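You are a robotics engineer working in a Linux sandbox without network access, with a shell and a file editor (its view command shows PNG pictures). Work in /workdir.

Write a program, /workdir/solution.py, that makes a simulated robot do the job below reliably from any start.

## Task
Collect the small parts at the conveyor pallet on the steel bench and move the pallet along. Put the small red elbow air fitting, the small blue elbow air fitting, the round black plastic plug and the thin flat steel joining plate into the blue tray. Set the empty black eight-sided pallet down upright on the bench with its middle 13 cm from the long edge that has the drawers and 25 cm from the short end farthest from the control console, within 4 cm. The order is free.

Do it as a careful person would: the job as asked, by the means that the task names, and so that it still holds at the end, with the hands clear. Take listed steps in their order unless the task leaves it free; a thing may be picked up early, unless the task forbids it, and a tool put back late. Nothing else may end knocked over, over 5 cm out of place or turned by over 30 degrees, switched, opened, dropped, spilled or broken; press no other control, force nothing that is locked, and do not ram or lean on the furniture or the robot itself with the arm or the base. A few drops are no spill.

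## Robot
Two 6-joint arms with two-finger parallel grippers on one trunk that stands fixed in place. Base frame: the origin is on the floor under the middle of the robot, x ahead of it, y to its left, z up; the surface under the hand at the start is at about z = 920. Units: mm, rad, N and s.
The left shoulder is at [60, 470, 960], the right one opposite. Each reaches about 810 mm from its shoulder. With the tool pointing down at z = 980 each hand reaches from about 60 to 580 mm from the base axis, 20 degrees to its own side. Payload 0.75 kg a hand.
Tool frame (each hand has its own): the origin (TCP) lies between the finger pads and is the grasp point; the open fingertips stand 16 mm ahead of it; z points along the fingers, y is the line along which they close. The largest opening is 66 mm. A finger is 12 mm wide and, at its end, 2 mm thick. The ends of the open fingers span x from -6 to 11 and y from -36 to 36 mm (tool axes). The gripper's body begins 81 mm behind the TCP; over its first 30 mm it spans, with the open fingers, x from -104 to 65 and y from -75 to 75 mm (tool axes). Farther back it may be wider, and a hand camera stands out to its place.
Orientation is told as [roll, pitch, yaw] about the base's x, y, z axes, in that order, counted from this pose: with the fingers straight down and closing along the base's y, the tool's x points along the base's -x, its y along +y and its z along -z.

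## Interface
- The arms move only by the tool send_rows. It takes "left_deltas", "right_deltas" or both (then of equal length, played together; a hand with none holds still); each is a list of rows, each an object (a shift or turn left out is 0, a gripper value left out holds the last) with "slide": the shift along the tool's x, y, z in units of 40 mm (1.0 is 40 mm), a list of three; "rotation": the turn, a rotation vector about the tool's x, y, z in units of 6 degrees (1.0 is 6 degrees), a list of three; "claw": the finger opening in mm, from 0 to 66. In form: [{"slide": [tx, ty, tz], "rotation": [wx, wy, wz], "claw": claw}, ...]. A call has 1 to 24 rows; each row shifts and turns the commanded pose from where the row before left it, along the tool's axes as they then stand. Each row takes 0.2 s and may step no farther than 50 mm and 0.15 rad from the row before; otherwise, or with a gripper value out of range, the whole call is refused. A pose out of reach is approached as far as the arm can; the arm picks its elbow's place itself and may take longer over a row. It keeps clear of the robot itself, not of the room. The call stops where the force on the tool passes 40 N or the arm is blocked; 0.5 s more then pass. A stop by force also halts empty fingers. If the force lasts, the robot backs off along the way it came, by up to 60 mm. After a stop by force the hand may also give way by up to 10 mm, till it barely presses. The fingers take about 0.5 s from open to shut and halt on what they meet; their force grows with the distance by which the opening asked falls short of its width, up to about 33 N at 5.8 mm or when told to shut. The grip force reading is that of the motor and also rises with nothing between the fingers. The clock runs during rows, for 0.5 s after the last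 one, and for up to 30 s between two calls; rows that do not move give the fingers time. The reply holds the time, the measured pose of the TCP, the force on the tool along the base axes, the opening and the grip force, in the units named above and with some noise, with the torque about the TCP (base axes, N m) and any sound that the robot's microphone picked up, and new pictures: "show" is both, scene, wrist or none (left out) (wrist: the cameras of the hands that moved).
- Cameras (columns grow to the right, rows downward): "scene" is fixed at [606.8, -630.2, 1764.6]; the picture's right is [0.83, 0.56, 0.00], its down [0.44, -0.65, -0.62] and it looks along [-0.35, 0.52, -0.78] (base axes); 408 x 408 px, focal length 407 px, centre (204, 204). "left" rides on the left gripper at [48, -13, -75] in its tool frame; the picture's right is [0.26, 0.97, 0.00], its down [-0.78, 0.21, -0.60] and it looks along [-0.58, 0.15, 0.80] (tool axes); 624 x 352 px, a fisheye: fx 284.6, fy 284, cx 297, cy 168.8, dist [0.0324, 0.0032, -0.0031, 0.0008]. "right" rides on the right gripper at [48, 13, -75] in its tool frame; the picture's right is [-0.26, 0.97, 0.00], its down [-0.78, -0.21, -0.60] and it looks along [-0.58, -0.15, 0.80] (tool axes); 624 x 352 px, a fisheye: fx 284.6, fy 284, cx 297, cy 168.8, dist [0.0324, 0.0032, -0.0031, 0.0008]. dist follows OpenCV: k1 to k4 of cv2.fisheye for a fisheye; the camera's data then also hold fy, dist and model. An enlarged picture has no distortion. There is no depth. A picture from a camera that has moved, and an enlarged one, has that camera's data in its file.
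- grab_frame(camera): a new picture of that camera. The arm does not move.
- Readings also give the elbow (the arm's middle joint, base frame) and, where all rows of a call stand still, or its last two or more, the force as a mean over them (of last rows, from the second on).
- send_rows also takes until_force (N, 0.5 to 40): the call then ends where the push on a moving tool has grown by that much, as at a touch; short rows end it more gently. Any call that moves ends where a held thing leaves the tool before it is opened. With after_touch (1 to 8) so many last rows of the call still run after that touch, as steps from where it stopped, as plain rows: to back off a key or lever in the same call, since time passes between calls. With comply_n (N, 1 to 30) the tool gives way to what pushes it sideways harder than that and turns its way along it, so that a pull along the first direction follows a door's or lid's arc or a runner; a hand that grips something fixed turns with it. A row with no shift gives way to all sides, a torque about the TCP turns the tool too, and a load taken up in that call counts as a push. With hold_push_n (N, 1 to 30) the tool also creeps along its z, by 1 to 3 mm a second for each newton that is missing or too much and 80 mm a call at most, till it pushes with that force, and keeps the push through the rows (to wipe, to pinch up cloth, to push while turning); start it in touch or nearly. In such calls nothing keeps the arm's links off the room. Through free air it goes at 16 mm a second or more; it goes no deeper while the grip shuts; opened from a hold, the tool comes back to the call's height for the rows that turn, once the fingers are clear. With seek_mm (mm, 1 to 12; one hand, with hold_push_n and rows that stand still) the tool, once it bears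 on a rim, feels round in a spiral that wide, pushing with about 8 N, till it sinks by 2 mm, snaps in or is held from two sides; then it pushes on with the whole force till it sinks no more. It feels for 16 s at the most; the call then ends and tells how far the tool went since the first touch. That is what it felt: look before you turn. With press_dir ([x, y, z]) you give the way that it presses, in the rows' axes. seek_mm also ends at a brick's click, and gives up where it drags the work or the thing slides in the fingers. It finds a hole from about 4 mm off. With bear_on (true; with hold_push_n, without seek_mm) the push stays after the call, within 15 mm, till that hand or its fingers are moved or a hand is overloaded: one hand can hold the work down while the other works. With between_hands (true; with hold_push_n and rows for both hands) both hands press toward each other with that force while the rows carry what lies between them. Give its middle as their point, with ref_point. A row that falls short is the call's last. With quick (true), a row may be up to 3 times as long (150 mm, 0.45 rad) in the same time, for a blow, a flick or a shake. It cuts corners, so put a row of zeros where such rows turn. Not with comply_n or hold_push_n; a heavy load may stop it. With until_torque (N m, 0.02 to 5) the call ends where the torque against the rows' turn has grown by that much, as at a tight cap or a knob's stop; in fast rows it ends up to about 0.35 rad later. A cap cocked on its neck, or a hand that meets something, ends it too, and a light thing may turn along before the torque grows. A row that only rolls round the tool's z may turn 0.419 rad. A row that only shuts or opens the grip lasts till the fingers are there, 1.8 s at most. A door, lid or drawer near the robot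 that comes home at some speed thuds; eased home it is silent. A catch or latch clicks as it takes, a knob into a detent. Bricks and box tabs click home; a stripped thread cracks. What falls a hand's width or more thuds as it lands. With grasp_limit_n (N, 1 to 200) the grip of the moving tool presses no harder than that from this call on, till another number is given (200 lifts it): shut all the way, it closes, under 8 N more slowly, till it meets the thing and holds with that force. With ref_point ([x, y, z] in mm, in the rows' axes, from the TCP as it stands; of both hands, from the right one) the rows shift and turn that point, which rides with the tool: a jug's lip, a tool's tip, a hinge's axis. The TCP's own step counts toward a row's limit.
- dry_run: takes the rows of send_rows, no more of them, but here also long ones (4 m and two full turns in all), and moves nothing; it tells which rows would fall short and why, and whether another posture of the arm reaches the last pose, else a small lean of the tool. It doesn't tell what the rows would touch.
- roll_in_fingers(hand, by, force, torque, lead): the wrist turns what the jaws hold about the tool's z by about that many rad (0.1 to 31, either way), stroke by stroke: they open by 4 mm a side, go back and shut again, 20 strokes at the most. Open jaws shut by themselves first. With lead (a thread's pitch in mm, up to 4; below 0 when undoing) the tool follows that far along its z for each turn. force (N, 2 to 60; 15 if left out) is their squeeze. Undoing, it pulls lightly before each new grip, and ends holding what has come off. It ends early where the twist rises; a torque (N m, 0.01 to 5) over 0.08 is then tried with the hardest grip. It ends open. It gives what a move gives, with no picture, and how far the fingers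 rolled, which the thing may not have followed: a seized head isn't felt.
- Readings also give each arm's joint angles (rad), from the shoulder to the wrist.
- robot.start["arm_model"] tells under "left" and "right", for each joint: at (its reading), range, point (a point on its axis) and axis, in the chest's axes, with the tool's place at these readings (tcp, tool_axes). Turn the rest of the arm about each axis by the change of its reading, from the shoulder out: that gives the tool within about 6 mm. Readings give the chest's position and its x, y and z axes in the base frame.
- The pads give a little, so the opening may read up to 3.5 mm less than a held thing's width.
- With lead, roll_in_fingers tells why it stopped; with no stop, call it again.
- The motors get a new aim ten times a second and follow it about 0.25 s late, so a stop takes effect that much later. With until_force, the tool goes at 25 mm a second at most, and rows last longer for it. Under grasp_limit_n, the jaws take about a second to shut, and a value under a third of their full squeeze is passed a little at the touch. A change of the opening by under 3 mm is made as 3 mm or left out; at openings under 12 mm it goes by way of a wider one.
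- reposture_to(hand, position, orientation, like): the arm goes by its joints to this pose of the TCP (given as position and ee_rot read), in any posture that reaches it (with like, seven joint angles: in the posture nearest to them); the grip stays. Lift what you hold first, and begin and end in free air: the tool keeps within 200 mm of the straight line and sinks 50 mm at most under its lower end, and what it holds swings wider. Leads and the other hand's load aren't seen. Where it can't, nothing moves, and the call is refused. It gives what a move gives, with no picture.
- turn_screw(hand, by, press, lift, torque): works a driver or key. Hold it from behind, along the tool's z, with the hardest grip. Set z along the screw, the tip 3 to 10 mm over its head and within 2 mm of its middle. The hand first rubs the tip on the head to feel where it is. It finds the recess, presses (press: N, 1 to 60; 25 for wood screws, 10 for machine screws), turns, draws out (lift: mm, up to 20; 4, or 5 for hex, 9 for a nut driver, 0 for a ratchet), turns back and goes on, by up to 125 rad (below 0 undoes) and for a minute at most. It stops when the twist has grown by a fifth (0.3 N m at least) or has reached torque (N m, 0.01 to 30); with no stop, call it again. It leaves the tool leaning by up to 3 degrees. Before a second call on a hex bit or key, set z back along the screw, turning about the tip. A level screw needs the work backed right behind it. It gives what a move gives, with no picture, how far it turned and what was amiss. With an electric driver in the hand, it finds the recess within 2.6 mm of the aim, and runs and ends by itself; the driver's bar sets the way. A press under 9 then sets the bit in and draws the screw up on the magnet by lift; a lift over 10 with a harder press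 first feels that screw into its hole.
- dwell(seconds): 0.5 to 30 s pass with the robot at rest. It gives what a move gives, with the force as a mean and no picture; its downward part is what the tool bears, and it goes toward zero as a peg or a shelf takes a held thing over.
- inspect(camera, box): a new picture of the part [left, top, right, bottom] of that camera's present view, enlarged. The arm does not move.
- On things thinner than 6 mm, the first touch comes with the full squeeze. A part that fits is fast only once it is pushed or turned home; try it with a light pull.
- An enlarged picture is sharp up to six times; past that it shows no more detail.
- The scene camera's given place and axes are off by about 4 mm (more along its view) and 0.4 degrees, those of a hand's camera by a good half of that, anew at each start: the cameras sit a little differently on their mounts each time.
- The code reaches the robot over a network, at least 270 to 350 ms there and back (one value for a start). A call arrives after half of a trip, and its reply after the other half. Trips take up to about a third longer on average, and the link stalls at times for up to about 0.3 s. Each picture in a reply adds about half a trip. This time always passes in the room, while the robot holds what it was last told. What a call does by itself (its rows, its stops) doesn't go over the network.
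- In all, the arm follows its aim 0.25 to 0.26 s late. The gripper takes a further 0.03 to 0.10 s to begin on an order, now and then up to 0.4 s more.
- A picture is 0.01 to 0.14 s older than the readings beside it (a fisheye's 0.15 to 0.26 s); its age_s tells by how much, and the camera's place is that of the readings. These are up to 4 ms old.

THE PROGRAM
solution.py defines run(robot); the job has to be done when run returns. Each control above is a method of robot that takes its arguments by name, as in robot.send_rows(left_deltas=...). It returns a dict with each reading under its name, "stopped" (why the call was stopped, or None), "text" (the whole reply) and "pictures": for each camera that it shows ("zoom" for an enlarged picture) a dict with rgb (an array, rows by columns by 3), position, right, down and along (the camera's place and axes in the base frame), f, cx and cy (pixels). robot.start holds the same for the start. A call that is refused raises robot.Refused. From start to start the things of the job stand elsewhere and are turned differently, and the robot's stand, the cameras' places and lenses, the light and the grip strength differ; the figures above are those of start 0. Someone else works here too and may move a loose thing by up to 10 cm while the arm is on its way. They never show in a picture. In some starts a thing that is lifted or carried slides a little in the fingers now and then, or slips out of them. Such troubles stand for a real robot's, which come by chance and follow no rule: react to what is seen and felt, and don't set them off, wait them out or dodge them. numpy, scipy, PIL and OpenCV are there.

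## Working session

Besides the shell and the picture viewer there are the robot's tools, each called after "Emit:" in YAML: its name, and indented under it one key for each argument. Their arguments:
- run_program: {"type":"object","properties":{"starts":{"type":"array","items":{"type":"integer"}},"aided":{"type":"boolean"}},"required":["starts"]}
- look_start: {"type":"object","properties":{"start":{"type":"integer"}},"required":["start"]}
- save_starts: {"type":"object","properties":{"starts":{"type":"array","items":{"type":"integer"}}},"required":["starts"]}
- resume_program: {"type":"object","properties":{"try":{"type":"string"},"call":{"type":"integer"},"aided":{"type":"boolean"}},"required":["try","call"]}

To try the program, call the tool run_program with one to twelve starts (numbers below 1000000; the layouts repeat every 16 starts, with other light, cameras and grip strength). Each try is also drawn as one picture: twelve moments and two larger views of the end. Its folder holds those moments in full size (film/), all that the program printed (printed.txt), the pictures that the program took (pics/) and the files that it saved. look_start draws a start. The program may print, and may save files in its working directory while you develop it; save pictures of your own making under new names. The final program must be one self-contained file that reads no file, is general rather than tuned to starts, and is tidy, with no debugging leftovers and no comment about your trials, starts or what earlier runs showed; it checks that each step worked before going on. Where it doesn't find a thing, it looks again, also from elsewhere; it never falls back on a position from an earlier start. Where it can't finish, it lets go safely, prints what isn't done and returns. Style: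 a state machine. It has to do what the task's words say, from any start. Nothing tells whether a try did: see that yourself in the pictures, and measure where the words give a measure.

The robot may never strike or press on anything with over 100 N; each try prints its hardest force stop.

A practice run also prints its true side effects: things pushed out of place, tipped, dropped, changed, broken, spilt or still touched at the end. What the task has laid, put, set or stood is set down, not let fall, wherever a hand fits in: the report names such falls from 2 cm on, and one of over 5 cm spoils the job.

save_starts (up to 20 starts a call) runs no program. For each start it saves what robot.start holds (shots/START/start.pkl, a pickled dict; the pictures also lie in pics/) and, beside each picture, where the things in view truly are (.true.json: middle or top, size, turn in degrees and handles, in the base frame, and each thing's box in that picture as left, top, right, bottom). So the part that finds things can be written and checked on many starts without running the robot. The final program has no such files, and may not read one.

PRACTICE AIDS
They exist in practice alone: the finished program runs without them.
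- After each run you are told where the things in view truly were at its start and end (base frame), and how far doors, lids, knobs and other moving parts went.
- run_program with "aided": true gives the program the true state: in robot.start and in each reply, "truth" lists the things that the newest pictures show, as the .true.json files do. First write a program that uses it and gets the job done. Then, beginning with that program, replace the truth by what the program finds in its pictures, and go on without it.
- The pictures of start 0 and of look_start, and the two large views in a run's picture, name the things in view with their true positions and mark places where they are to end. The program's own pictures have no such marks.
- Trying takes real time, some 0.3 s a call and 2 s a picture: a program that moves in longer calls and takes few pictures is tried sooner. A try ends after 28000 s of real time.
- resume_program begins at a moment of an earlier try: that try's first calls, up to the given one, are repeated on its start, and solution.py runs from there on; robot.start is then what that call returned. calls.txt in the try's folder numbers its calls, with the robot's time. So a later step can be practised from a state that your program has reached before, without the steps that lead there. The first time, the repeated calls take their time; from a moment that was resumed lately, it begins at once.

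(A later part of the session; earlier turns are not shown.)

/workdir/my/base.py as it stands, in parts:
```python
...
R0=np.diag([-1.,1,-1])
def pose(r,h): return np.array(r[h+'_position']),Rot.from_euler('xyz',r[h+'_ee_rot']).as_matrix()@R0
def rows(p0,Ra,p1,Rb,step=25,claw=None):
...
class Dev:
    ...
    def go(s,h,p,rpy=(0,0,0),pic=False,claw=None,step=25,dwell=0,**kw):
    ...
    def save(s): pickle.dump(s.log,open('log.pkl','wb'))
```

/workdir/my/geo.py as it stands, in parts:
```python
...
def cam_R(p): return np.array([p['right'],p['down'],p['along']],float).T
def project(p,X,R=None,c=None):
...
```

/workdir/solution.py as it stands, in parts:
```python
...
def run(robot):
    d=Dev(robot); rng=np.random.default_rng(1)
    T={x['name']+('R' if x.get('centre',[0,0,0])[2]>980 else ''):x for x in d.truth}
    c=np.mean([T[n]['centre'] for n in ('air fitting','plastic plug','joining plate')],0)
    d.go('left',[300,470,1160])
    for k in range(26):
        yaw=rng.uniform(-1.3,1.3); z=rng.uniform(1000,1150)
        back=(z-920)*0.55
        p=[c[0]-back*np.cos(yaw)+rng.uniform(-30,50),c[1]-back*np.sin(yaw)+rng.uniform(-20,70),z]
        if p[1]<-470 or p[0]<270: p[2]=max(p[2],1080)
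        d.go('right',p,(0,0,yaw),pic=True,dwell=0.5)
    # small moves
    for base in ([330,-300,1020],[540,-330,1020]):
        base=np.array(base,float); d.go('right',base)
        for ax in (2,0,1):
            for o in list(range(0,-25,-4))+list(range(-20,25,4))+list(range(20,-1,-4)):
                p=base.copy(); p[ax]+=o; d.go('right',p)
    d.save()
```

```bash
cd /workdir; cat > my/kin.py <<'E'
import numpy as np
from scipy.spatial.transform import Rotation as Rot
J=[0,1,3,4,5,6]
class Kin:
    def __init__(s,st,h):
        m=st['arm_model'][h]; o=np.array([0,0,960.])
        s.at=np.array(m['at'])[J]; s.pt=np.array(m['point'])[J]+o; s.ax=np.array(m['axis'])[J]; s.ax/=np.linalg.norm(s.ax,axis=1)[:,None]
        s.p=np.array(m['tcp'])+o; u,_,v=np.linalg.svd(np.array(m['tool_axes']).T); s.R=u@v
    def fk(s,q,jac=False):
        R=np.eye(3);t=np.zeros(3);A=[];P=[]
        for i in range(6):
            A.append(R@s.ax[i]);P.append(R@s.pt[i]+t)
            Ri=Rot.from_rotvec(s.ax[i]*(q[i]-s.at[i])).as_matrix()
            t=t+R@(s.pt[i]-Ri@s.pt[i]); R=R@Ri
        p=R@s.p+t
        if jac:
            A=np.array(A);return p,R@s.R,np.r_[np.cross(A,p-np.array(P)).T,A.T]
        return p,R@s.R
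    def ik(s,p,R,q):
        q=np.array(q,float)
        for _ in range(8):
            a,B,Jm=s.fk(q,True); q=q+np.linalg.solve(Jm,np.r_[p-a,Rot.from_matrix(R@B.T).as_rotvec()])
        return q
E
cat > my/an1.py <<'E'
import sys; sys.path.insert(0,'my')
from base import *; from kin import *
np.set_printoptions(precision=1,suppress=True,linewidth=200)
L=pickle.load(open(sys.argv[1],'rb')); K=Kin(L[0]['start'],'right')
prev=None
for i,e in enumerate(L[2:]):
    r=e['r']; q=np.array(r['right_joint angles'])[J]; p,R=pose(r,'right'); a,B=K.fk(q)
    qc=K.ik(*e['cmd'],q); qr=K.ik(p,R,q)
    if prev is not None and (i<14 or 26<=i<52 or 98<=i<148): print(i,'fk',np.linalg.norm(a-p).round(1),'dcmd',(qc-prev)*1000,'lag',(qr-qc)*1000,'dp',p-e['cmd'][0],'F',np.array(r['right_ft_force']))
    prev=qc
E
python3 my/an1.py runs/004_start13/log.pkl
```

```text
1 fk 0.3 dcmd [-227.9  217.4   16.9    0.1 -234.5  291.9] lag [  3.4 -17.9  12.7   9.8   5.8  -7.6] dp [-6.3 -0.5  2.9] F [-12.3  -8.1  -7.6]
2 fk 0.4 dcmd [ -96.     8.9  187.6   -0.4 -196.1 -714.2] lag [ -0.  -15.2  -1.3  10.4   4.6   1.2] dp [-2.2  1.1  6.1] F [1.8 1.7 7.2]
3 fk 0.3 dcmd [ 253.4 -145.8 -208.4    0.4  353.7  825.3] lag [-10.2  21.2   3.6  10.1  -0.5  -8.3] dp [ 3.   1.  -8.1] F [ 1.1 -0.2 -8.1]
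4 fk 0.2 dcmd [ -89.5   94.7   83.2    0.  -178.2  419.2] lag [  4.9 -12.7  -8.    6.2   6.3  -3.5] dp [-2.7  1.7  7. ] F [1.7 1.6 7.2]
5 fk 0.1 dcmd [ -110.7   -35.9   104.4    -0.9   -67.6 -1713.1] lag [-3.1 20.7 -7.9  9.8  4.   3.3] dp [ 1.7  2.1 -5. ] F [15.2 10.2  6. ]
6 fk 0.4 dcmd [-349.6  -82.8 -128.7   -0.6  211.1 -899.1] lag [-4.4 19.5 17.1 11.5 -7.  -1.5] dp [  1.2   1.1 -11.4] F [ 0.2  0.4 -8.7]
7 fk 0.7 dcmd [ 516.8  187.1 -349.6    1.5  162.  2599.8] lag [-13.6 -21.4  19.2   7.1  -4.9 -15.7] dp [-1.4 -6.1  2.4] F [-10.7 -12.3 -13.3]
8 fk 0.5 dcmd [  -99.6  -195.8   332.8    -0.6  -136.2 -1303.2] lag [ 0.4 16.2 -8.6  7.   6.9  1.7] dp [ 1.   2.7 -2.7] F [12.5  9.   9.7]
9 fk 0.7 dcmd [  -9.3  222.4 -141.7    0.5  -81.6 1508.9] lag [-2.4 -6.9  0.6  8.5 11.4 -8.7] dp [-3.  -1.3  2.5] F [-14.5  -9.7  -7.9]
10 fk 0.4 dcmd [ -167.9  -345.3   229.     -0.7   117.4 -1732.4] lag [-9.4 14.9 -8.3 10.8 -0.6 -2.7] dp [ 3.6  1.2 -1.8] F [11.8  7.4  8.5]
11 fk 0.2 dcmd [  -9.9  140.8   27.6   -0.4 -168.5 -526.2] lag [ -4.  -16.8  -4.1  12.5   5.7   1.4] dp [-2.7  0.   6.8] F [1.9 0.9 7.4]
12 fk 0.3 dcmd [ 341.   367.3 -632.3    1.2  264.2 2140.4] lag [-6.7 -9.5 -0.8  5.2  9.7 -7.5] dp [-1.1 -3.7  4.3] F [-14.2 -15.5 -13.4]
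13 fk 0.5 dcmd [ -50.1 -321.7  433.2   -0.  -111.4 -163.8] lag [ -6.5  21.7 -19.6   8.8  10.2  -5.6] dp [ 3.5  2.5 -1.7] F [11.2 11.8  9.3]
26 fk 0.2 dcmd [  59.9  -94.2  255.4    0.4 -161.3  459.9] lag [-14.4  13.  -10.6  10.8   7.5 -17.9] dp [ 2.9 -1.1 -1. ] F [14.1  7.6  4.3]
27 fk 0.6 dcmd [-0. -0. -0.  0.  0. -0.] lag [-12.8  14.3 -10.   10.1   8.3 -14.3] dp [ 2.5 -0.9 -1.6] F [14.2  7.9  3.6]
28 fk 0.3 dcmd [  0.    2.1  11.3   0.  -13.3  -0. ] lag [-12.6  10.9  -9.4  10.9   8.3 -12.3] dp [ 2.1 -0.9 -0.7] F [13.7  5.8  4.4]
29 fk 0.2 dcmd [  0.    2.2  11.1   0.  -13.4  -0. ] lag [-10.1   8.1  -9.8   9.6   7.6 -11.8] dp [ 1.9 -0.4  0.3] F [11.4  4.9  4.1]
30 fk 0.3 dcmd [  0.    2.4  11.    0.  -13.4  -0. ] lag [ -9.2   4.8  -9.2   9.8   6.7 -11. ] dp [ 1.6 -0.2  1.2] F [11.1  5.1  4.8]
31 fk 0.4 dcmd [  0.    2.6  10.8   0.  -13.4  -0. ] lag [ -8.2   3.4  -6.   10.9   6.6 -10.3] dp [ 0.6 -0.2  0.7] F [9.9 4.9 6. ]
32 fk 0.4 dcmd [  0.    2.8  10.6   0.  -13.4  -0. ] lag [-7.2 -0.3 -8.2 10.   7.1 -9.2] dp [0.8 0.1 2.5] F [8.6 5.9 5.4]
33 fk 0.1 dcmd [  0.    2.9  10.5   0.  -13.4  -0. ] lag [ -8.   -2.8  -3.7  11.8   4.2 -10.7] dp [ 0.2 -0.2  2. ] F [7.8 4.7 5.2]
34 fk 0.1 dcmd [ -0.   -2.9 -10.5  -0.   13.4   0. ] lag [-7.4  0.1  8.5 10.3 -1.9 -9.7] dp [-1.4 -1.3 -2.5] F [-2.1  0.2 -5.7]
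35 fk 0.6 dcmd [ -0.   -2.8 -10.6  -0.   13.4   0. ] lag [ -8.4   2.3  12.9  11.4  -1.  -10.8] dp [-2.4 -2.  -4.5] F [-2.2 -1.5 -8.1]
36 fk 0.3 dcmd [ -0.   -2.6 -10.8  -0.   13.4   0. ] lag [ -8.3   3.5  16.1  10.2  -3.4 -10.3] dp [-2.5 -2.3 -5.8] F [-1.6 -1.3 -9.3]
37 fk 0.3 dcmd [ -0.   -2.4 -11.   -0.   13.4   0. ] lag [ -8.9   6.8  15.8  10.5  -2.1 -11. ] dp [-2.4 -2.4 -6.8] F [ 0.4 -0.8 -8.5]
38 fk 0.5 dcmd [ -0.   -2.2 -11.1  -0.   13.4   0. ] lag [ -8.5   9.2  11.6  10.5  -0.1 -10.4] dp [-1.7 -1.8 -6.3] F [-0.8 -0.2 -8.2]
39 fk 0.2 dcmd [ -0.   -2.1 -11.3  -0.   13.3   0. ] lag [-8.1 10.6  9.3  9.4 -1.  -9.6] dp [-0.9 -1.4 -6.1] F [-1.6 -1.  -8.5]
40 fk 0.3 dcmd [ -0.   -1.9 -11.4  -0.   13.3   0. ] lag [-6.3 11.4 10.5  9.3  0.6 -7.8] dp [-1.6 -1.2 -6.7] F [ 1.8 -0.6 -8.8]
41 fk 0.5 dcmd [ -0.   -1.7 -11.6  -0.   13.3   0. ] lag [-5.4 12.7 10.7  8.8 -1.8 -6.6] dp [-1.2 -0.7 -7.2] F [-0.2 -1.  -9.4]
42 fk 0.3 dcmd [ -0.   -1.5 -11.8  -0.   13.3   0. ] lag [-7.  13.3 10.3 10.5 -3.1 -8.3] dp [-0.7 -0.6 -7.3] F [ 1.  -1.4 -8.7]
43 fk 0.5 dcmd [ -0.   -1.4 -11.9  -0.   13.3   0. ] lag [-6.5 14.7  4.1 10.5  1.8 -7.6] dp [-0.2 -0.1 -5.9] F [ 0.6 -0.5 -9.2]
44 fk 0.3 dcmd [ -0.   -1.2 -12.1  -0.   13.3   0. ] lag [-6.  15.   9.8  8.8 -3.2 -7. ] dp [-0.3 -0.4 -7.7] F [ 0.9 -1.1 -8.7]
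45 fk 0.2 dcmd [ -0.   -1.  -12.3  -0.   13.3   0. ] lag [-6.3 15.6  8.2  8.7 -2.1 -7. ] dp [ 0.  -0.3 -7.4] F [-0.4 -1.6 -8.6]
46 fk 0.4 dcmd [  0.    1.   12.3   0.  -13.3  -0. ] lag [-6.3 14.5 -4.8 10.2  2.8 -7.1] dp [ 1.4  0.9 -3.2] F [8.8 4.9 2.3]
47 fk 0.5 dcmd [  0.    1.2  12.1   0.  -13.3  -0. ] lag [-5.7 12.5 -8.1  8.9  4.1 -6.6] dp [ 1.7  1.  -1.6] F [12.7  7.4  5.6]
48 fk 0.7 dcmd [  0.    1.4  11.9   0.  -13.3  -0. ] lag [-5.2 11.6 -8.1  8.9  5.1 -6.2] dp [ 1.4  1.  -1.3] F [11.8  7.   6.1]
49 fk 0.2 dcmd [  0.    1.5  11.8   0.  -13.3  -0. ] lag [ -5.3   9.5 -13.9   9.7   6.6  -6.4] dp [2.1 1.6 1.1] F [9.2 6.  6. ]
50 fk 0.2 dcmd [  0.    1.7  11.6   0.  -13.3  -0. ] lag [-5.4  6.3 -8.1  9.7  4.1 -6.6] dp [1.2 1.  0.4] F [9.5 5.4 5.5]
51 fk 0.2 dcmd [  0.    1.9  11.4   0.  -13.3  -0. ] lag [-5.3  4.4 -6.   9.7  3.9 -6.7] dp [0.7 0.7 0.4] F [10.2  6.4  5.5]
98 fk 0.2 dcmd [-10.1  -7.3   8.   -0.   -0.7 -10.1] lag [-3.1  2.8 -5.8 10.4  2.1 -4.6] dp [0.4 1.5 0.8] F [8.5 7.7 3.7]
99 fk 0.3 dcmd [-10.3  -7.2   7.9  -0.   -0.7 -10.3] lag [-3.  10.5 -5.  11.1  4.1 -4.6] dp [ 0.2  1.6 -1.9] F [13.7 10.   3.6]
100 fk 0.6 dcmd [-10.4  -7.1   7.7  -0.   -0.6 -10.4] lag [-1.4 13.7 -7.1 10.4  5.8 -3. ] dp [ 0.3  2.1 -2.3] F [12.8  9.7  4. ]
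101 fk 0.2 dcmd [-10.5  -7.    7.5  -0.   -0.6 -10.5] lag [ -2.1  17.2 -11.9  10.9   4.4  -3.7] dp [ 1.8  2.9 -2. ] F [13.9  9.7  3.6]
102 fk 0.6 dcmd [-278.   645.7 -896.4   -0.2  250.8 -277.9] lag [ -2.2 -12.   14.5  12.7  -1.9  -0.9] dp [-3.1  0.6  1.7] F [-23.1  -6.7  -8.5]
103 fk 0.4 dcmd [-0. -0.  0. -0. -0.  0.] lag [-2.7 -7.7  5.6 12.1  0.7 -1.4] dp [-1.8  0.6  2.2] F [-24.6  -5.7  -9.4]
104 fk 0.4 dcmd [  0.   -1.7  16.3  -0.  -14.6  -0. ] lag [ -2.6  -5.2 -10.   12.1   6.5  -1.5] dp [-0.2  1.1  5.6] F [5.4 2.4 8.2]
105 fk 0.4 dcmd [  0.   -1.4  15.8  -0.  -14.3  -0. ] lag [-4.7 -2.7 -8.4 13.2  6.3 -3.7] dp [0.  0.3 3.9] F [7.3 2.8 7.6]
106 fk 0.3 dcmd [  0.   -1.2  15.3   0.  -14.1  -0. ] lag [-4.7 -2.1 -2.4 12.1  3.2 -3.9] dp [-0.3  0.   1.8] F [10.   4.3  7.9]
107 fk 0.4 dcmd [  0.   -0.9  14.8   0.  -13.9  -0. ] lag [-4.7  0.1 -6.8 12.4  6.3 -4.1] dp [0.  0.1 2. ] F [10.4  2.9  7.5]
108 fk 0.2 dcmd [  0.   -0.6  14.4   0.  -13.8  -0. ] lag [-4.9  0.8 -5.9 12.4  4.7 -4.4] dp [0.2 0.1 1.4] F [11.5  3.1  5.9]
109 fk 0.6 dcmd [  0.   -0.4  14.    0.  -13.6  -0. ] lag [ -4.    0.9 -12.2  12.1   9.8  -3.7] dp [0.3 0.5 3.2] F [8.6 2.1 7. ]
110 fk 0.4 dcmd [ -0.    0.4 -14.   -0.   13.6   0. ] lag [-4.4  2.1  0.3 12.1  3.6 -4. ] dp [-0.7  0.  -1.1] F [-14.1  -4.3  -5. ]
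111 fk 0.4 dcmd [ -0.    0.6 -14.4  -0.   13.8   0. ] lag [-4.7  0.2  8.7 12.9 -0.2 -4.1] dp [-1.6 -0.2 -2.7] F [-19.9  -5.5  -8. ]
112 fk 0.1 dcmd [ -0.    0.9 -14.8  -0.   13.9   0. ] lag [-4.8 -1.6  7.1 12.1  0.4 -4.1] dp [-1.4 -0.4 -1.3] F [-20.   -5.6  -9.4]
113 fk 0.4 dcmd [ -0.    1.2 -15.3  -0.   14.1   0. ] lag [-4.7 -1.1  5.2 12.1  1.8 -3.8] dp [-1.3 -0.3 -1. ] F [-20.5  -5.8  -9.3]
114 fk 0.5 dcmd [ -0.    1.4 -15.8   0.   14.3   0. ] lag [-5.2 -2.5 -0.4 13.   4.4 -4.1] dp [-0.9 -0.3  1.4] F [-24.8  -6.7 -10.1]
115 fk 0.5 dcmd [ -0.    1.7 -16.3   0.   14.6   0. ] lag [-5.2 -4.6  4.4 13.   1.7 -3.9] dp [-1.3 -0.4  1. ] F [-23.8  -6.3 -10.1]
116 fk 0.6 dcmd [ -0.    2.1 -16.9   0.   14.8   0. ] lag [-6.1 -6.5 12.7 13.5 -2.7 -4.6] dp [-1.8 -0.9 -0.5] F [-23.2  -6.7 -10.4]
117 fk 0.5 dcmd [ -0.    2.4 -17.5   0.   15.1   0. ] lag [-5.3 -9.5 14.4 13.  -3.3 -3.6] dp [-2.2 -0.7  0.5] F [-22.9  -6.5 -11.1]
118 fk 0.4 dcmd [ -0.    2.7 -18.1   0.   15.3   0. ] lag [-5.6 -6.7  7.  13.   1.2 -3.7] dp [-1.7 -0.7  1.3] F [-25.7  -7.8 -10.2]
119 fk 0.4 dcmd [ -0.    3.1 -18.8   0.   15.6   0. ] lag [-6.  -5.8  9.2 13.1 -1.9 -3.9] dp [-1.3 -0.8  0.2] F [-25.9  -6.3 -11.6]
120 fk 0.4 dcmd [ -0.    3.5 -19.5   0.   16.    0. ] lag [-5.9 -9.4 12.2 13.1 -1.3 -3.6] dp [-2.1 -1.   1.1] F [-25.8  -7.1 -11.1]
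121 fk 0.3 dcmd [ -0.    4.  -20.3   0.   16.3   0. ] lag [-5.8 -9.9 11.1 12.9 -0.6 -3.3] dp [-2.1 -1.   1.7] F [-25.9  -7.5 -11.9]
122 fk 0.4 dcmd [  0.   -4.   20.3  -0.  -16.3  -0. ] lag [ -6.4  -3.5 -10.3  14.3  11.9  -3.7] dp [-1.  -0.7  4.8] F [-6.5 -1.4  1.3]
123 fk 0.4 dcmd [  0.   -3.5  19.5  -0.  -16.   -0. ] lag [ -5.6   0.7 -19.7  12.8  12.3  -3.3] dp [ 0.6 -0.1  5.5] F [6.1 1.7 8.8]
124 fk 0.3 dcmd [  0.   -3.1  18.8  -0.  -15.6  -0. ] lag [ -5.7   2.7 -20.3  13.1  11.8  -3.6] dp [1.  0.  4.7] F [8.4 1.8 8. ]
125 fk 0.7 dcmd [  0.   -2.7  18.1  -0.  -15.3  -0. ] lag [ -5.8   7.7 -17.6  13.   11.4  -3.9] dp [1.1 0.  1.4] F [11.4  3.2  7.3]
126 fk 0.7 dcmd [  0.   -2.4  17.5  -0.  -15.1  -0. ] lag [ -5.6  10.5 -18.6  13.6  11.5  -3.8] dp [1.4 0.3 0.3] F [12.   3.8  7.8]
127 fk 0.8 dcmd [  0.   -2.1  16.9  -0.  -14.8  -0. ] lag [ -5.6  13.  -14.4  13.   10.2  -4.2] dp [ 1.2  0.1 -2.2] F [14.9  4.3  8.3]
128 fk 0.4 dcmd [0. 0. 0. 0. 0. 0.] lag [ -5.6  12.3 -11.9  13.    8.4  -4.2] dp [ 1.1  0.1 -2.6] F [13.9  3.9  7. ]
129 fk 0.8 dcmd [  2.3 -18.   30.    0.  -12.    2.3] lag [ -6.4  29.9 -21.9  13.1  12.3  -5.1] dp [ 3.1  0.3 -8.3] F [22.7  6.1  8.3]
130 fk 0.3 dcmd [  2.3 -17.5  28.9   0.  -11.4   2.3] lag [ -7.2  38.4 -17.6  12.6  12.   -6.2] dp [  3.   -0.2 -13.7] F [28.1  7.3  6.9]
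131 fk 0.2 dcmd [  2.3 -17.   27.9   0.  -10.9   2.3] lag [ -7.1  35.1 -14.7  13.1  10.1  -6.2] dp [  2.7  -0.1 -12.8] F [26.7  7.   7.2]
132 fk 0.7 dcmd [  2.4 -16.6  27.    0.  -10.4   2.4] lag [-8.3 30.9 -6.7 14.1  6.  -7.6] dp [  2.   -0.7 -13. ] F [26.1  6.4  6.6]
133 fk 0.6 dcmd [  2.4 -16.2  26.2   0.   -9.9   2.4] lag [-8.8 30.2 -7.1 14.1  7.1 -8.2] dp [  1.9  -0.9 -12.4] F [25.9  6.8  6.1]
134 fk 0.5 dcmd [  2.4 -15.9  25.4   0.   -9.5   2.4] lag [-8.4 29.5 -6.6 14.2  7.3 -7.9] dp [  1.7  -0.7 -12.1] F [24.9  6.8  6.3]
135 fk 0.3 dcmd [ -2.4  15.9 -25.4  -0.    9.5  -2.4] lag [-4.6 12.1 11.6 12.8  1.8 -4.1] dp [-1.9 -0.2 -9.2] F [-9.7 -3.6 -8.1]
136 fk 0.3 dcmd [ -2.4  16.2 -26.2  -0.    9.9  -2.4] lag [-2.9 -5.3 14.  13.  -0.1 -2.2] dp [-3.1  0.3 -1.6] F [-17.7  -4.5  -8. ]
137 fk 0.8 dcmd [ -2.4  16.6 -27.   -0.   10.4  -2.4] lag [-4.4 -8.9  5.9 14.6  2.9 -3.4] dp [-2.3  0.1  2.6] F [-23.   -6.7  -9.8]
138 fk 0.4 dcmd [ -2.3  17.  -27.9  -0.   10.9  -2.3] lag [ -4.4 -11.1  12.6  14.6  -1.6  -5.3] dp [-2.7  0.   1.7] F [-23.   -6.3  -8.7]
139 fk 0.7 dcmd [ -2.3  17.5 -28.9  -0.   11.4  -2.3] lag [ -3.1 -12.7  13.7  12.7  -0.5  -2. ] dp [-3.2  0.1  2.2] F [-24.   -6.2  -9.3]
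140 fk 0.3 dcmd [ -2.3  18.  -30.   -0.   12.   -2.3] lag [ -5.  -14.   14.8  14.4  -1.7  -3.6] dp [-3.  -0.5  2.6] F [-25.   -6.4 -10.1]
141 fk 0.5 dcmd [ -2.2  18.6 -31.3  -0.   12.7  -2.2] lag [ -3.4 -11.6  10.2  12.4   1.   -2. ] dp [-2.7  0.   2.8] F [-25.7  -6.9  -9.5]
142 fk 0.5 dcmd [ -2.2  19.3 -32.7  -0.   13.5  -2.2] lag [ -4.4 -10.1   6.1  14.4   3.   -2.5] dp [-2.3  0.   3.3] F [-26.1  -7.  -11.2]
143 fk 0.2 dcmd [ -2.2  20.1 -34.4  -0.   14.3  -2.2] lag [-4.8 -6.5  1.9 12.8  5.3 -2.9] dp [-1.7 -0.4  2.8] F [-26.8  -6.3 -10.1]
144 fk 0.6 dcmd [ -2.1  21.  -36.3  -0.   15.3  -2.1] lag [-5.2 -8.2  5.1 12.8  3.7 -3.2] dp [-1.9 -0.7  2.7] F [-27.5  -6.7  -9.9]
145 fk 0.9 dcmd [ -2.1  22.1 -38.6  -0.   16.5  -2.1] lag [-4.3 -4.8 -0.  13.1  6.4 -2. ] dp [-1.6 -0.1  2.5] F [-28.4  -6.6  -9.9]
146 fk 0.7 dcmd [ -2.1  23.4 -41.4  -0.   17.9  -2.1] lag [-4.2 -7.9  5.6 12.9  3.  -1.8] dp [-1.9 -0.2  2.5] F [-29.9  -8.  -11.9]
147 fk 0.6 dcmd [  2.1 -23.4  41.4   0.  -17.9   2.1] lag [ -7.3  15.9 -17.4  14.5  12.1  -4.6] dp [ 1.3 -0.6 -3.1] F [18.3  5.7  8.3]
```

```bash
cd /workdir; cat > my/an2.py <<'E'
import sys; sys.path.insert(0,'my')
from base import *; from geo import *
L=pickle.load(open(sys.argv[1],'rb')); T=L[0]['start']['truth']
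ims=[]
for e in L[2:28][:12]:
    p=e['pic']; im=p['rgb'][:,:,::-1].copy()
    for x in T:
        if 'centre' in x and 'size' in x:
            u=project(p,x['centre'])[0]; cv2.circle(im,(int(u[0]),int(u[1])),3,(0,0,255),-1)
    ims.append(im)
cv2.imwrite('my/a.png',np.vstack([np.hstack(ims[i:i+3]) for i in range(0,12,3)]))
E
python3 my/an2.py runs/004_start13/log.pkl
```

```text
(no output)
```

View /workdir/my/a.png

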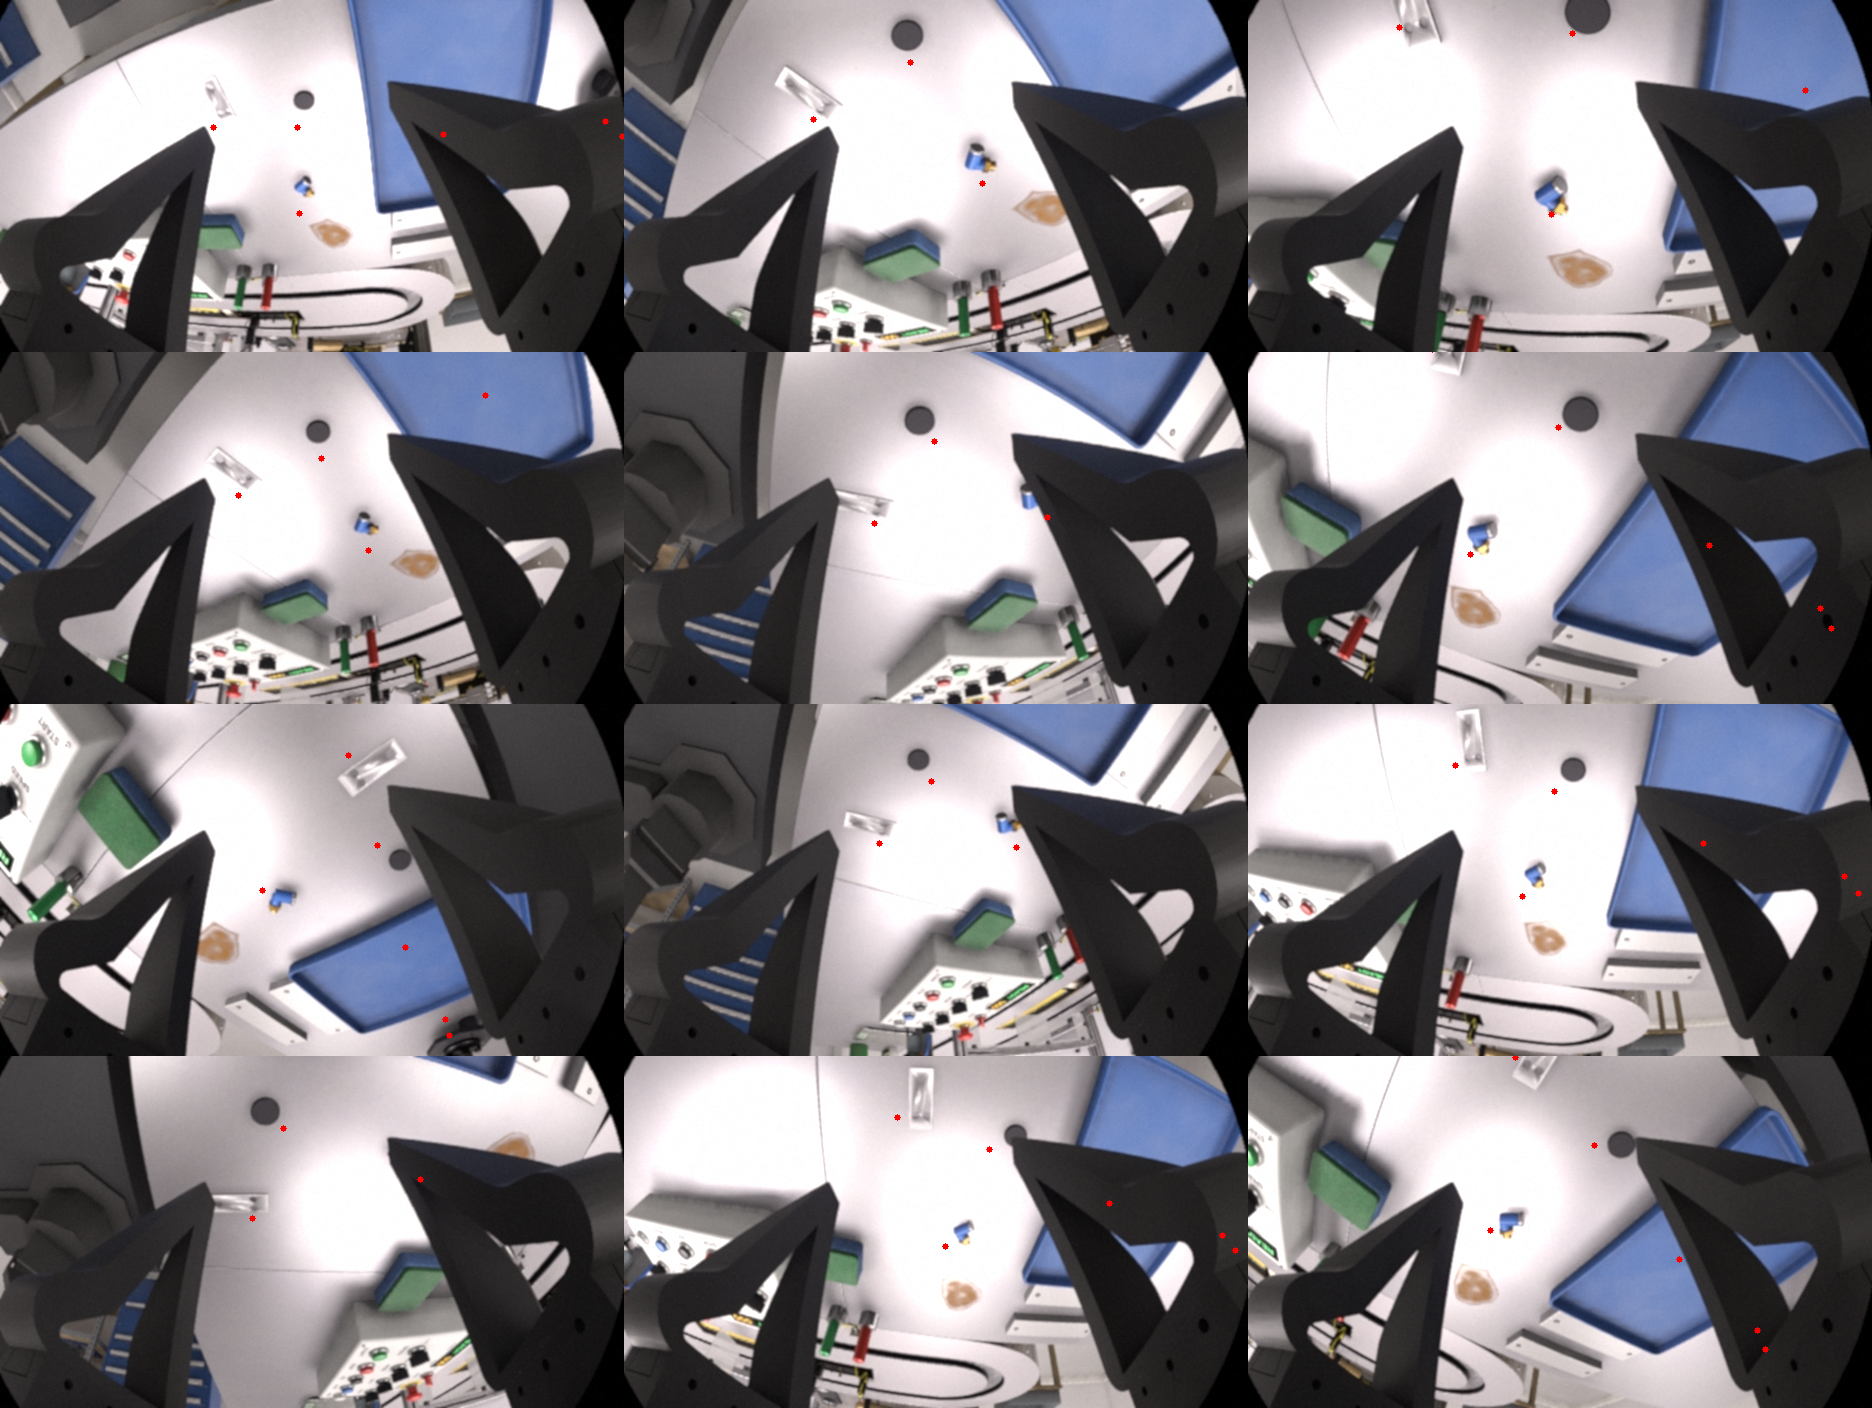

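```bash
cd /workdir; cat > my/an3.py <<'E'
import sys; sys.path.insert(0,'my')
from base import *; from geo import *; from kin import *
from scipy.optimize import least_squares
np.set_printoptions(precision=2,suppress=True,linewidth=200)
L=pickle.load(open(sys.argv[1],'rb')); T=L[0]['start']['truth']; K=Kin(L[0]['start'],'right')
T={x['name']+('R' if x.get('centre',[0,0,0])[2]>980 else ''):x for x in T}
bx,by,_=T['bench front strip']['top']
X0={'plug':np.array(T['plastic plug']['centre']),'blue':np.array(T['air fitting']['centre']),'stain':np.array([bx+225,by+165,920.]),'sponge':np.array([bx+195,by-25,950.])}
def blobs(m):
    n,l,s,c=cv2.connectedComponentsWithStats(m.astype(np.uint8)); return [(c[i],s[i],l==i) for i in range(1,n)]
obs=[]
for k,e in enumerate(L[2:28]):
    p=e['pic']; im=p['rgb'].astype(float); r,g,b=im[...,0],im[...,1],im[...,2]
    dark=im.max(2)<135
    big=np.zeros_like(dark)
    for c,s,m in blobs(im.max(2)<75):
        if s[4]>8000: big|=m
    big=cv2.dilate(big.astype(np.uint8),np.ones((7,7)))>0
    M={'plug':dark,'blue':(b-r>45)&(b-g>25),'stain':cv2.morphologyEx(((r-b>22)&(r>150)).astype(np.uint8),cv2.MORPH_CLOSE,np.ones((7,7)))>0,'sponge':(g-r>20)&(g-b>15)}
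    for n in X0:
        u=project(p,X0[n])[0]; d=np.linalg.norm(X0[n]-p['position']); A={'plug':400,'blue':300,'stain':2200,'sponge':3000}[n]*(284/d)**2
        c=[(np.linalg.norm(c-u),c) for c,s,m in blobs(M[n]) if 0.35*A<s[4]<2*A and s[0]>0 and s[1]>0 and s[1]+s[3]<352 and s[0]+s[2]<624 and not (m&big).any()]
        if c:
            dd,c=min(c,key=lambda t:t[0])
            if dd<50: obs.append((k,n,c))
print(len(obs),{n:sum(o[1]==n for o in obs) for n in X0})
E_=L[2:28]
Q=[K.ik(*pose(e['r2'],'right'),np.array(e['r2']['right_joint angles'])[J]) for e in E_]
p=L[0]['start']['pictures']['right']; a,B=pose(L[0]['start'],'right'); Rc=B.T@cam_R(p); tc=B.T@(p['position']-a)
names=list(X0)
def model(x,mode,k):
    q=Q[k].copy()
    if mode>=1: q+=x[:6]/1000
    if mode>=2:
        a,B,Jm=K.fk(Q[k],True); 
        q[1]+=x[24]/1000*(Jm[2,1]/-400-1); q[2]+=x[25]/1000*(Jm[2,2]/-300-1)
    if mode>=3:
        lag=Q[k]-K.ik(*E_[k]['cmd'],Q[k]); q+=x[26:32]*lag
    a,B=K.fk(q)
    return a+B@(tc+x[6:9]),B@Rot.from_rotvec(x[9:12]/1000).as_matrix()@Rc
def res(x,mode):
    C=[model(x,mode,k) for k in range(len(Q))]; out=[]
    for k,n,c in obs:
        i=names.index(n); out+=list(project(E_[k]['pic'],X0[n]+x[12+3*i:15+3*i],C[k][1],C[k][0])[0]-c)
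    sig=np.r_[[60]*6,[2.5]*3,[4]*3,0.4,0.4,0.3,2,2,0.5,50,50,0.1,5,5,2,30,30,[1]*6]
    return np.r_[np.array(out)/0.7,x/sig]
for mode in (1,2,3):
    s=least_squares(res,np.zeros(32),args=(mode,),loss='soft_l1'); r=res(s.x,mode)[:2*len(obs)]*0.7
    print(mode,'rms',np.sqrt(np.mean(r**2)),'med',np.median(abs(r)));print(' q',s.x[:6],'cam',s.x[6:12],'pts',s.x[12:24],'ex',s.x[24:])
    print({n:np.sqrt(np.mean(r.reshape(-1,2)[[o[1]==n for o in obs]]**2)).round(2) for n in names})
    for k in (0,1,4,6):
        c,R=model(s.x,mode,k); a,B=K.fk(Q[k]); Bt=R@Rc.T; print('   tcp err',c-Bt@tc-a,'rot err deg',np.degrees(Rot.from_matrix(Bt@B.T).as_rotvec()))
E
python3 my/an3.py runs/004_start13/log.pkl; python3 my/an3.py runs/004_start3/log.pkl
```

```text
66 {'plug': 18, 'blue': 23, 'stain': 14, 'sponge': 11}
1 rms 0.5646237999339423 med 0.220200315978051
 q [  43.43    7.84   -3.85 -103.34  -16.7    25.5 ] cam [-1.38 -0.12  0.45  2.05 -4.26  0.08] pts [-0.03  0.04 -0.02 -2.62 -4.53  3.35 28.89 10.54 -0.01  7.94  0.91 -8.65] ex [0. 0. 0. 0. 0. 0. 0. 0.]
{'plug': np.float64(0.22), 'blue': np.float64(0.39), 'stain': np.float64(0.96), 'sponge': np.float64(0.59)}
   tcp err [10.3  -0.4  -0.43] rot err deg [-3.2  -5.17 -0.37]
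   tcp err [ 8.19 -1.4  -0.98] rot err deg [-4.5  -4.31  0.9 ]
   tcp err [ 7.89 -1.7  -0.77] rot err deg [-4.23 -4.47  0.94]
   tcp err [ 7.49 -3.29 -1.06] rot err deg [-5.39 -2.36  0.4 ]
2 rms 0.5470427730173892 med 0.2225472392132417
 q [  43.25    7.13   -3.74 -102.99  -17.16   26.24] cam [-1.22 -0.01  0.4   2.85 -4.93  0.07] pts [ 0.02  0.07 -0.03 -2.5  -4.6   3.35 29.09 10.37 -0.01  7.64  0.94 -8.32] ex [-8.85 11.04  0.    0.    0.    0.    0.    0.  ]
{'plug': np.float64(0.23), 'blue': np.float64(0.38), 'stain': np.float64(0.92), 'sponge': np.float64(0.57)}
   tcp err [10.4  -0.05 -0.7 ] rot err deg [-3.26 -5.17 -0.41]
   tcp err [ 8.15 -1.26 -0.9 ] rot err deg [-4.52 -4.34  0.85]
   tcp err [ 7.89 -1.54 -0.8 ] rot err deg [-4.27 -4.45  0.88]
   tcp err [ 7.64 -3.29 -1.22] rot err deg [-5.35 -2.39  0.36]
3 rms 0.5446037054890265 med 0.212355197027982
 q [  43.97    8.33   -5.65 -104.06  -15.62   24.72] cam [-1.26 -0.17  0.39  2.68 -4.34  0.08] pts [ 0.04  0.08 -0.02 -2.31 -4.35  3.36 29.17 10.87 -0.01  8.22  1.25 -8.24] ex [-6.87 16.92  0.02  0.02 -0.03  0.06 -0.02  0.01]
{'plug': np.float64(0.21), 'blue': np.float64(0.38), 'stain': np.float64(0.92), 'sponge': np.float64(0.59)}
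   tcp err [10.4  -0.02 -0.41] rot err deg [-3.31 -5.15 -0.3 ]
   tcp err [ 8.16 -1.09 -0.51] rot err deg [-4.52 -4.33  0.97]
   tcp err [ 7.78 -1.43 -0.57] rot err deg [-4.29 -4.45  1.01]
   tcp err [ 8.   -3.15 -0.88] rot err deg [-5.4  -2.36  0.47]
56 {'plug': 25, 'blue': 22, 'stain': 4, 'sponge': 5}
1 rms 0.5841432694025296 med 0.3143470475818617
 q [  0.05  17.26 -15.48  -5.95  34.03  74.06] cam [-1.76  1.21  1.08 -5.35 -2.64  0.03] pts [-2.71  0.   -0.14 -4.36 -7.54  2.91 29.26  8.5  -0.   -2.25  2.31 -2.67] ex [0. 0. 0. 0. 0. 0. 0. 0.]
{'plug': np.float64(0.68), 'blue': np.float64(0.45), 'stain': np.float64(0.78), 'sponge': np.float64(0.35)}
   tcp err [ 1.09 -0.41 -0.65] rot err deg [-1.19  1.32 -4.34]
   tcp err [ 1.15 -1.47 -2.  ] rot err deg [-0.98  1.46 -4.24]
   tcp err [ 1.19 -2.7  -1.71] rot err deg [-1.18  1.35 -4.24]
   tcp err [-2.54  1.45 -1.72] rot err deg [ 0.02  2.32 -4.28]
2 rms 0.5226862364753965 med 0.22874880186121516
 q [  0.    18.7  -22.34  -6.29  33.21  74.02] cam [ 0.02  1.65  0.2  -2.92 -9.68  0.05] pts [-0.45  0.02 -0.17 -1.53 -7.28  3.01 32.76  9.19 -0.    0.62  2.44 -0.76] ex [-29.71 -33.17   0.     0.     0.     0.     0.     0.  ]
{'plug': np.float64(0.61), 'blue': np.float64(0.36), 'stain': np.float64(0.83), 'sponge': np.float64(0.29)}
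   tcp err [ 2.67  1.64 -1.07] rot err deg [-1.58  1.24 -4.33]
   tcp err [ 2.37  0.19 -1.02] rot err deg [-1.3   1.14 -4.23]
   tcp err [ 3.02 -0.49 -0.9 ] rot err deg [-1.62  1.24 -4.24]
   tcp err [-0.93  0.15 -1.02] rot err deg [ 0.32  2.06 -4.29]
3 rms 0.48683419168899084 med 0.22614925494775662
 q [ -0.61  17.87 -22.38  -6.22  33.73  71.81] cam [-0.25  1.97  0.34 -1.34 -7.98  0.01] pts [-0.29  0.03 -0.17 -1.39 -7.1   3.29 33.56  9.73 -0.    1.17  2.56 -0.59] ex [-23.69 -31.51  -0.03  -0.01  -0.1    0.05  -0.13  -0.07]
{'plug': np.float64(0.57), 'blue': np.float64(0.33), 'stain': np.float64(0.75), 'sponge': np.float64(0.29)}
   tcp err [ 2.31  1.37 -0.67] rot err deg [-1.57  1.21 -4.26]
   tcp err [ 2.61  0.08 -0.61] rot err deg [-1.25  1.14 -4.16]
   tcp err [ 3.09 -0.8  -0.55] rot err deg [-1.53  1.29 -4.17]
   tcp err [-1.41  0.33 -0.2 ] rot err deg [ 0.21  1.89 -4.19]
```

```bash
cd /workdir; cat my/base.py > solution.py; cat >> solution.py <<'E'
def project(p,X):
    R=np.array([p['right'],p['down'],p['along']],float).T
    q=(np.atleast_2d(X)-p['position'])@R
    if p.get('model')=='fisheye':
        r=np.hypot(q[:,0],q[:,1])+1e-9; th=np.arctan2(r,q[:,2]); k=p['dist']
        d=th*(1+k[0]*th**2+k[1]*th**4+k[2]*th**6+k[3]*th**8)
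        return np.c_[p['cx']+p['f']*d*q[:,0]/r,p['cy']+p['fy']*d*q[:,1]/r]
    return np.c_[p['cx']+p['f']*q[:,0]/q[:,2],p['cy']+p['f']*q[:,1]/q[:,2]]
def run(robot):
    d=Dev(robot)
    T={x['name']+('R' if x.get('centre',[0,0,0])[2]>980 else ''):x for x in d.truth}
    sc=robot.start['pictures']['scene']
    def zoom(cam,pic,X,w,tag):
        u=project(pic,X)[0]; H,W=pic['rgb'].shape[:2]
        u=np.clip(u,[w,w],[W-w,H-w])
        r=robot.inspect(camera=cam,box=[int(u[0]-w),int(u[1]-w),int(u[0]+w),int(u[1]+w)]); d.log.append({'tag':tag,'pic':r['pictures']['zoom']})
    c=np.array(T['conveyor pallet']['centre'])
    zoom('scene',sc,c,int(100*sc['f']/np.linalg.norm(c-sc['position'])),'pallet')
    t=np.array(T['hub tray']['centre'])
    zoom('scene',sc,t,int(200*sc['f']/np.linalg.norm(t-sc['position'])),'tray')
    zoom('scene',sc,T['air fitting']['centre'],34,'blue')
    d.go('right',[300,-400,1150])
    d.go('left',[c[0]-60,c[1]+20,1090],pic=True,dwell=0.5); zoom('left',d.log[-1]['pic'],c,130,'top')
    v=c[:2]-[60,470]; a=np.arctan2(v[1],v[0]); u=np.array([np.cos(a),np.sin(a),0])
    p=c-u*150; p[2]=1050
    d.go('left',p,(0,0,a))
    p[2]=985
    d.go('left',p,(0,-0.6,a),pic=True,dwell=0.5); zoom('left',d.log[-1]['pic'],c,130,'side')
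    r=robot.inspect(camera='left',box=[170,20,430,200]); d.log.append({'tag':'fingers','pic':r['pictures']['zoom']})
    d.save()
E
```

```text
(no output)
```

Emit:
run_program:
  starts: [11,13,5]
  aided: true

```text
start 11: the program ran to its end; ended at 16 s after 14 calls; force stops 0; side effects: none; picture: runs/005_start11/film.png
truly, at the start (base frame, mm): air fitting middle [480.0, 203.0, 991.0], turned -44.0 degrees; hub tray middle [405.0, -90.0, 931.0], turned 180.0 degrees; air fitting middle [436.0, -336.0, 927.0], turned -26.0 degrees; plastic plug middle [378.0, -271.0, 923.0], turned 20.0 degrees; joining plate middle [342.0, -342.0, 921.0], turned -109.0 degrees; conveyor pallet middle [483.0, 204.0, 952.0], turned -44.0 degrees; bench front strip top [375.0, -450.0, 920.0], turned 180.0 degrees; fittings drawer middle [398.0, -230.0, 783.0], slid to 0.0 (shut 0.0, open 320.0); tools drawer middle [398.0, 250.0, 783.0], slid to 0.0 (shut 0.0, open 320.0)
truly, at the end (base frame, mm): air fitting middle [480.0, 203.0, 991.0], turned -44.0 degrees; hub tray middle [405.0, -90.0, 931.0], turned 180.0 degrees; air fitting middle [436.0, -336.0, 927.0], turned -26.0 degrees; plastic plug middle [378.0, -271.0, 923.0], turned 20.0 degrees; joining plate middle [342.0, -342.0, 921.0], turned -109.0 degrees; conveyor pallet middle [483.0, 204.0, 952.0], turned -44.0 degrees; bench front strip top [375.0, -450.0, 920.0], turned 180.0 degrees; tools drawer middle [398.0, 250.0, 783.0], slid to 0.0 (shut 0.0, open 320.0); start button middle [546.0, -572.0, 1001.0], slid to -0.0 (shut 0.0, open 4.0); sponge middle [570.0, -475.0, 936.0]; speed switch middle [616.0, -580.0, 1005.0], turned to 0.0 degrees (shut 0.0, open 90.0);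 fittings drawer middle [398.0, -230.0, 783.0], slid to 0.0 (shut 0.0, open 320.0); mode switch middle [616.0, -657.0, 1005.0], turned to 0.0 degrees (shut 0.0, open 90.0)
truly, parts that move: fittings drawer slides from 0 (shut) to 320 (open) mm: 0 at the start, 0 to 0 on the way, 0 at the end; tools drawer slides from 0 (shut) to 320 (open) mm: 0 at the start, 0 to 0 on the way, 0 at the end; start button slides from 0 (shut) to 4 (open) mm: -0 at the start, -0 to -0 on the way, -0 at the end; speed switch turns from 0 (shut) to 90 (open) degrees: 0 at the start, 0 to 0 on the way, 0 at the end; mode switch turns from 0 (shut) to 90 (open) degrees: 0 at the start, 0 to 0 on the way, 0 at the end

start 13: the program ran to its end; ended at 16 s after 14 calls; force stops 0; side effects: none; picture: runs/005_start13/film.png
truly, at the start (base frame, mm): air fitting middle [421.0, 207.0, 991.0], turned 148.0 degrees; hub tray middle [405.0, -90.0, 931.0], turned 180.0 degrees; air fitting middle [498.0, -293.0, 927.0], turned 129.0 degrees; plastic plug middle [365.0, -265.0, 923.0], turned 158.0 degrees; joining plate middle [342.0, -363.0, 921.0], turned 94.0 degrees; conveyor pallet middle [418.0, 206.0, 952.0], turned 148.0 degrees; bench front strip top [375.0, -450.0, 920.0], turned 180.0 degrees; fittings drawer middle [398.0, -230.0, 783.0], slid to 0.0 (shut 0.0, open 320.0); tools drawer middle [398.0, 250.0, 783.0], slid to 0.0 (shut 0.0, open 320.0)
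truly, at the end (base frame, mm): air fitting middle [421.0, 207.0, 991.0], turned 148.0 degrees; hub tray middle [405.0, -90.0, 931.0], turned 180.0 degrees; air fitting middle [498.0, -293.0, 927.0], turned 129.0 degrees; plastic plug middle [365.0, -265.0, 923.0], turned 158.0 degrees; joining plate middle [342.0, -363.0, 921.0], turned 94.0 degrees; conveyor pallet middle [418.0, 206.0, 952.0], turned 148.0 degrees; bench front strip top [375.0, -450.0, 920.0], turned 180.0 degrees; tools drawer middle [398.0, 250.0, 783.0], slid to 0.0 (shut 0.0, open 320.0); start button middle [546.0, -572.0, 1001.0], slid to -0.0 (shut 0.0, open 4.0); sponge middle [570.0, -475.0, 936.0]; stop button middle [546.0, -634.0, 1001.0], slid to -0.0 (shut 0.0, open 4.0); speed switch middle [616.0, -580.0, 1005.0], turned to 0.0 degrees (shut 0.0, open 90.0); fittings drawer middle [398.0, -230.0, 783.0], slid to 0.0 (shut 0.0, open 320.0); mode switch middle [616.0, -657.0, 1005.0], turned to 0.0 degrees (shut 0.0, open 90.0)
truly, parts that move: fittings drawer slides from 0 (shut) to 320 (open) mm: 0 at the start, 0 to 0 on the way, 0 at the end; tools drawer slides from 0 (shut) to 320 (open) mm: 0 at the start, 0 to 0 on the way, 0 at the end; start button slides from 0 (shut) to 4 (open) mm: -0 at the start, -0 to -0 on the way, -0 at the end; stop button slides from 0 (shut) to 4 (open) mm: -0 at the start, -0 to -0 on the way, -0 at the end; jog button slides from 0 (shut) to 4 (open) mm: -0 at the start, -0 to -0 on the way, -0 at the end; mode switch turns from 0 (shut) to 90 (open) degrees: 0 at the start, 0 to 0 on the way, 0 at the end; speed switch turns from 0 (shut) to 90 (open) degrees: 0 at the start, 0 to 0 on the way, 0 at the end

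start 5: the program ran to its end; ended at 16 s after 14 calls; force stops 0; side effects: none; picture: runs/005_start5/film.png
truly, at the start (base frame, mm): air fitting middle [411.0, 142.0, 991.0], turned -23.0 degrees; hub tray middle [405.0, -90.0, 931.0], turned -180.0 degrees; air fitting middle [366.0, -245.0, 927.0], turned -82.0 degrees; plastic plug middle [339.0, -366.0, 923.0], turned 73.0 degrees; joining plate middle [368.0, -316.0, 921.0], turned -134.0 degrees; conveyor pallet middle [413.0, 144.0, 952.0], turned -23.0 degrees; bench front strip top [375.0, -450.0, 920.0], turned -180.0 degrees; fittings drawer middle [398.0, -230.0, 783.0], slid to 0.0 (shut 0.0, open 320.0); sponge middle [570.0, -475.0, 936.0]; tools drawer middle [398.0, 250.0, 783.0], slid to 0.0 (shut 0.0, open 320.0)
truly, at the end (base frame, mm): air fitting middle [411.0, 142.0, 991.0], turned -23.0 degrees; hub tray middle [405.0, -90.0, 931.0], turned -180.0 degrees; air fitting middle [366.0, -245.0, 927.0], turned -82.0 degrees; plastic plug middle [339.0, -366.0, 923.0], turned 73.0 degrees; joining plate middle [368.0, -316.0, 921.0], turned -134.0 degrees; conveyor pallet middle [413.0, 144.0, 952.0], turned -23.0 degrees; bench front strip top [375.0, -450.0, 920.0], turned -180.0 degrees; tools drawer middle [398.0, 250.0, 783.0], slid to 0.0 (shut 0.0, open 320.0); start button middle [546.0, -572.0, 1001.0], slid to -0.0 (shut 0.0, open 4.0); sponge middle [570.0, -475.0, 936.0]; speed switch middle [617.0, -579.0, 1005.0], turned to 0.0 degrees (shut 0.0, open 90.0); fittings drawer middle [398.0, -230.0, 783.0], slid to 0.0 (shut 0.0, open 320.0); mode switch middle [617.0, -656.0, 1005.0], turned to 0.0 degrees (shut 0.0, open 90.0)
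truly, parts that move: fittings drawer slides from 0 (shut) to 320 (open) mm: 0 at the start, 0 to 0 on the way, 0 at the end; tools drawer slides from 0 (shut) to 320 (open) mm: 0 at the start, 0 to 0 on the way, 0 at the end; start button slides from 0 (shut) to 4 (open) mm: -0 at the start, -0 to -0 on the way, -0 at the end; stop button slides from 0 (shut) to 4 (open) mm: -0 at the start, -0 to -0 on the way, -0 at the end; jog button slides from 0 (shut) to 4 (open) mm: -0 at the start, -0 to -0 on the way, -0 at the end; mode switch turns from 0 (shut) to 90 (open) degrees: 0 at the start, 0 to 0 on the way, 0 at the end; speed switch turns from 0 (shut) to 90 (open) degrees: 0 at the start, 0 to 0 on the way, 0 at the end
```

```bash
cd /workdir; python3 -c "
import pickle,cv2,numpy as np
rows=[]
for s in (11,13,5):
    L=pickle.load(open(f'runs/005_start{s}/log.pkl','rb')); D={e['tag']:e['pic'] for e in L if 'tag' in e}
    g=lambda im:(255*(im[:,:,::-1]/255.)**0.6).astype(np.uint8)
    rows.append(np.hstack([cv2.resize(g(D[t]['rgb']),(624,624),interpolation=cv2.INTER_CUBIC) for t in ('pallet','top','side')]))
cv2.imwrite('my/a.png',np.vstack(rows))
"
```

```text
(no output)
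```

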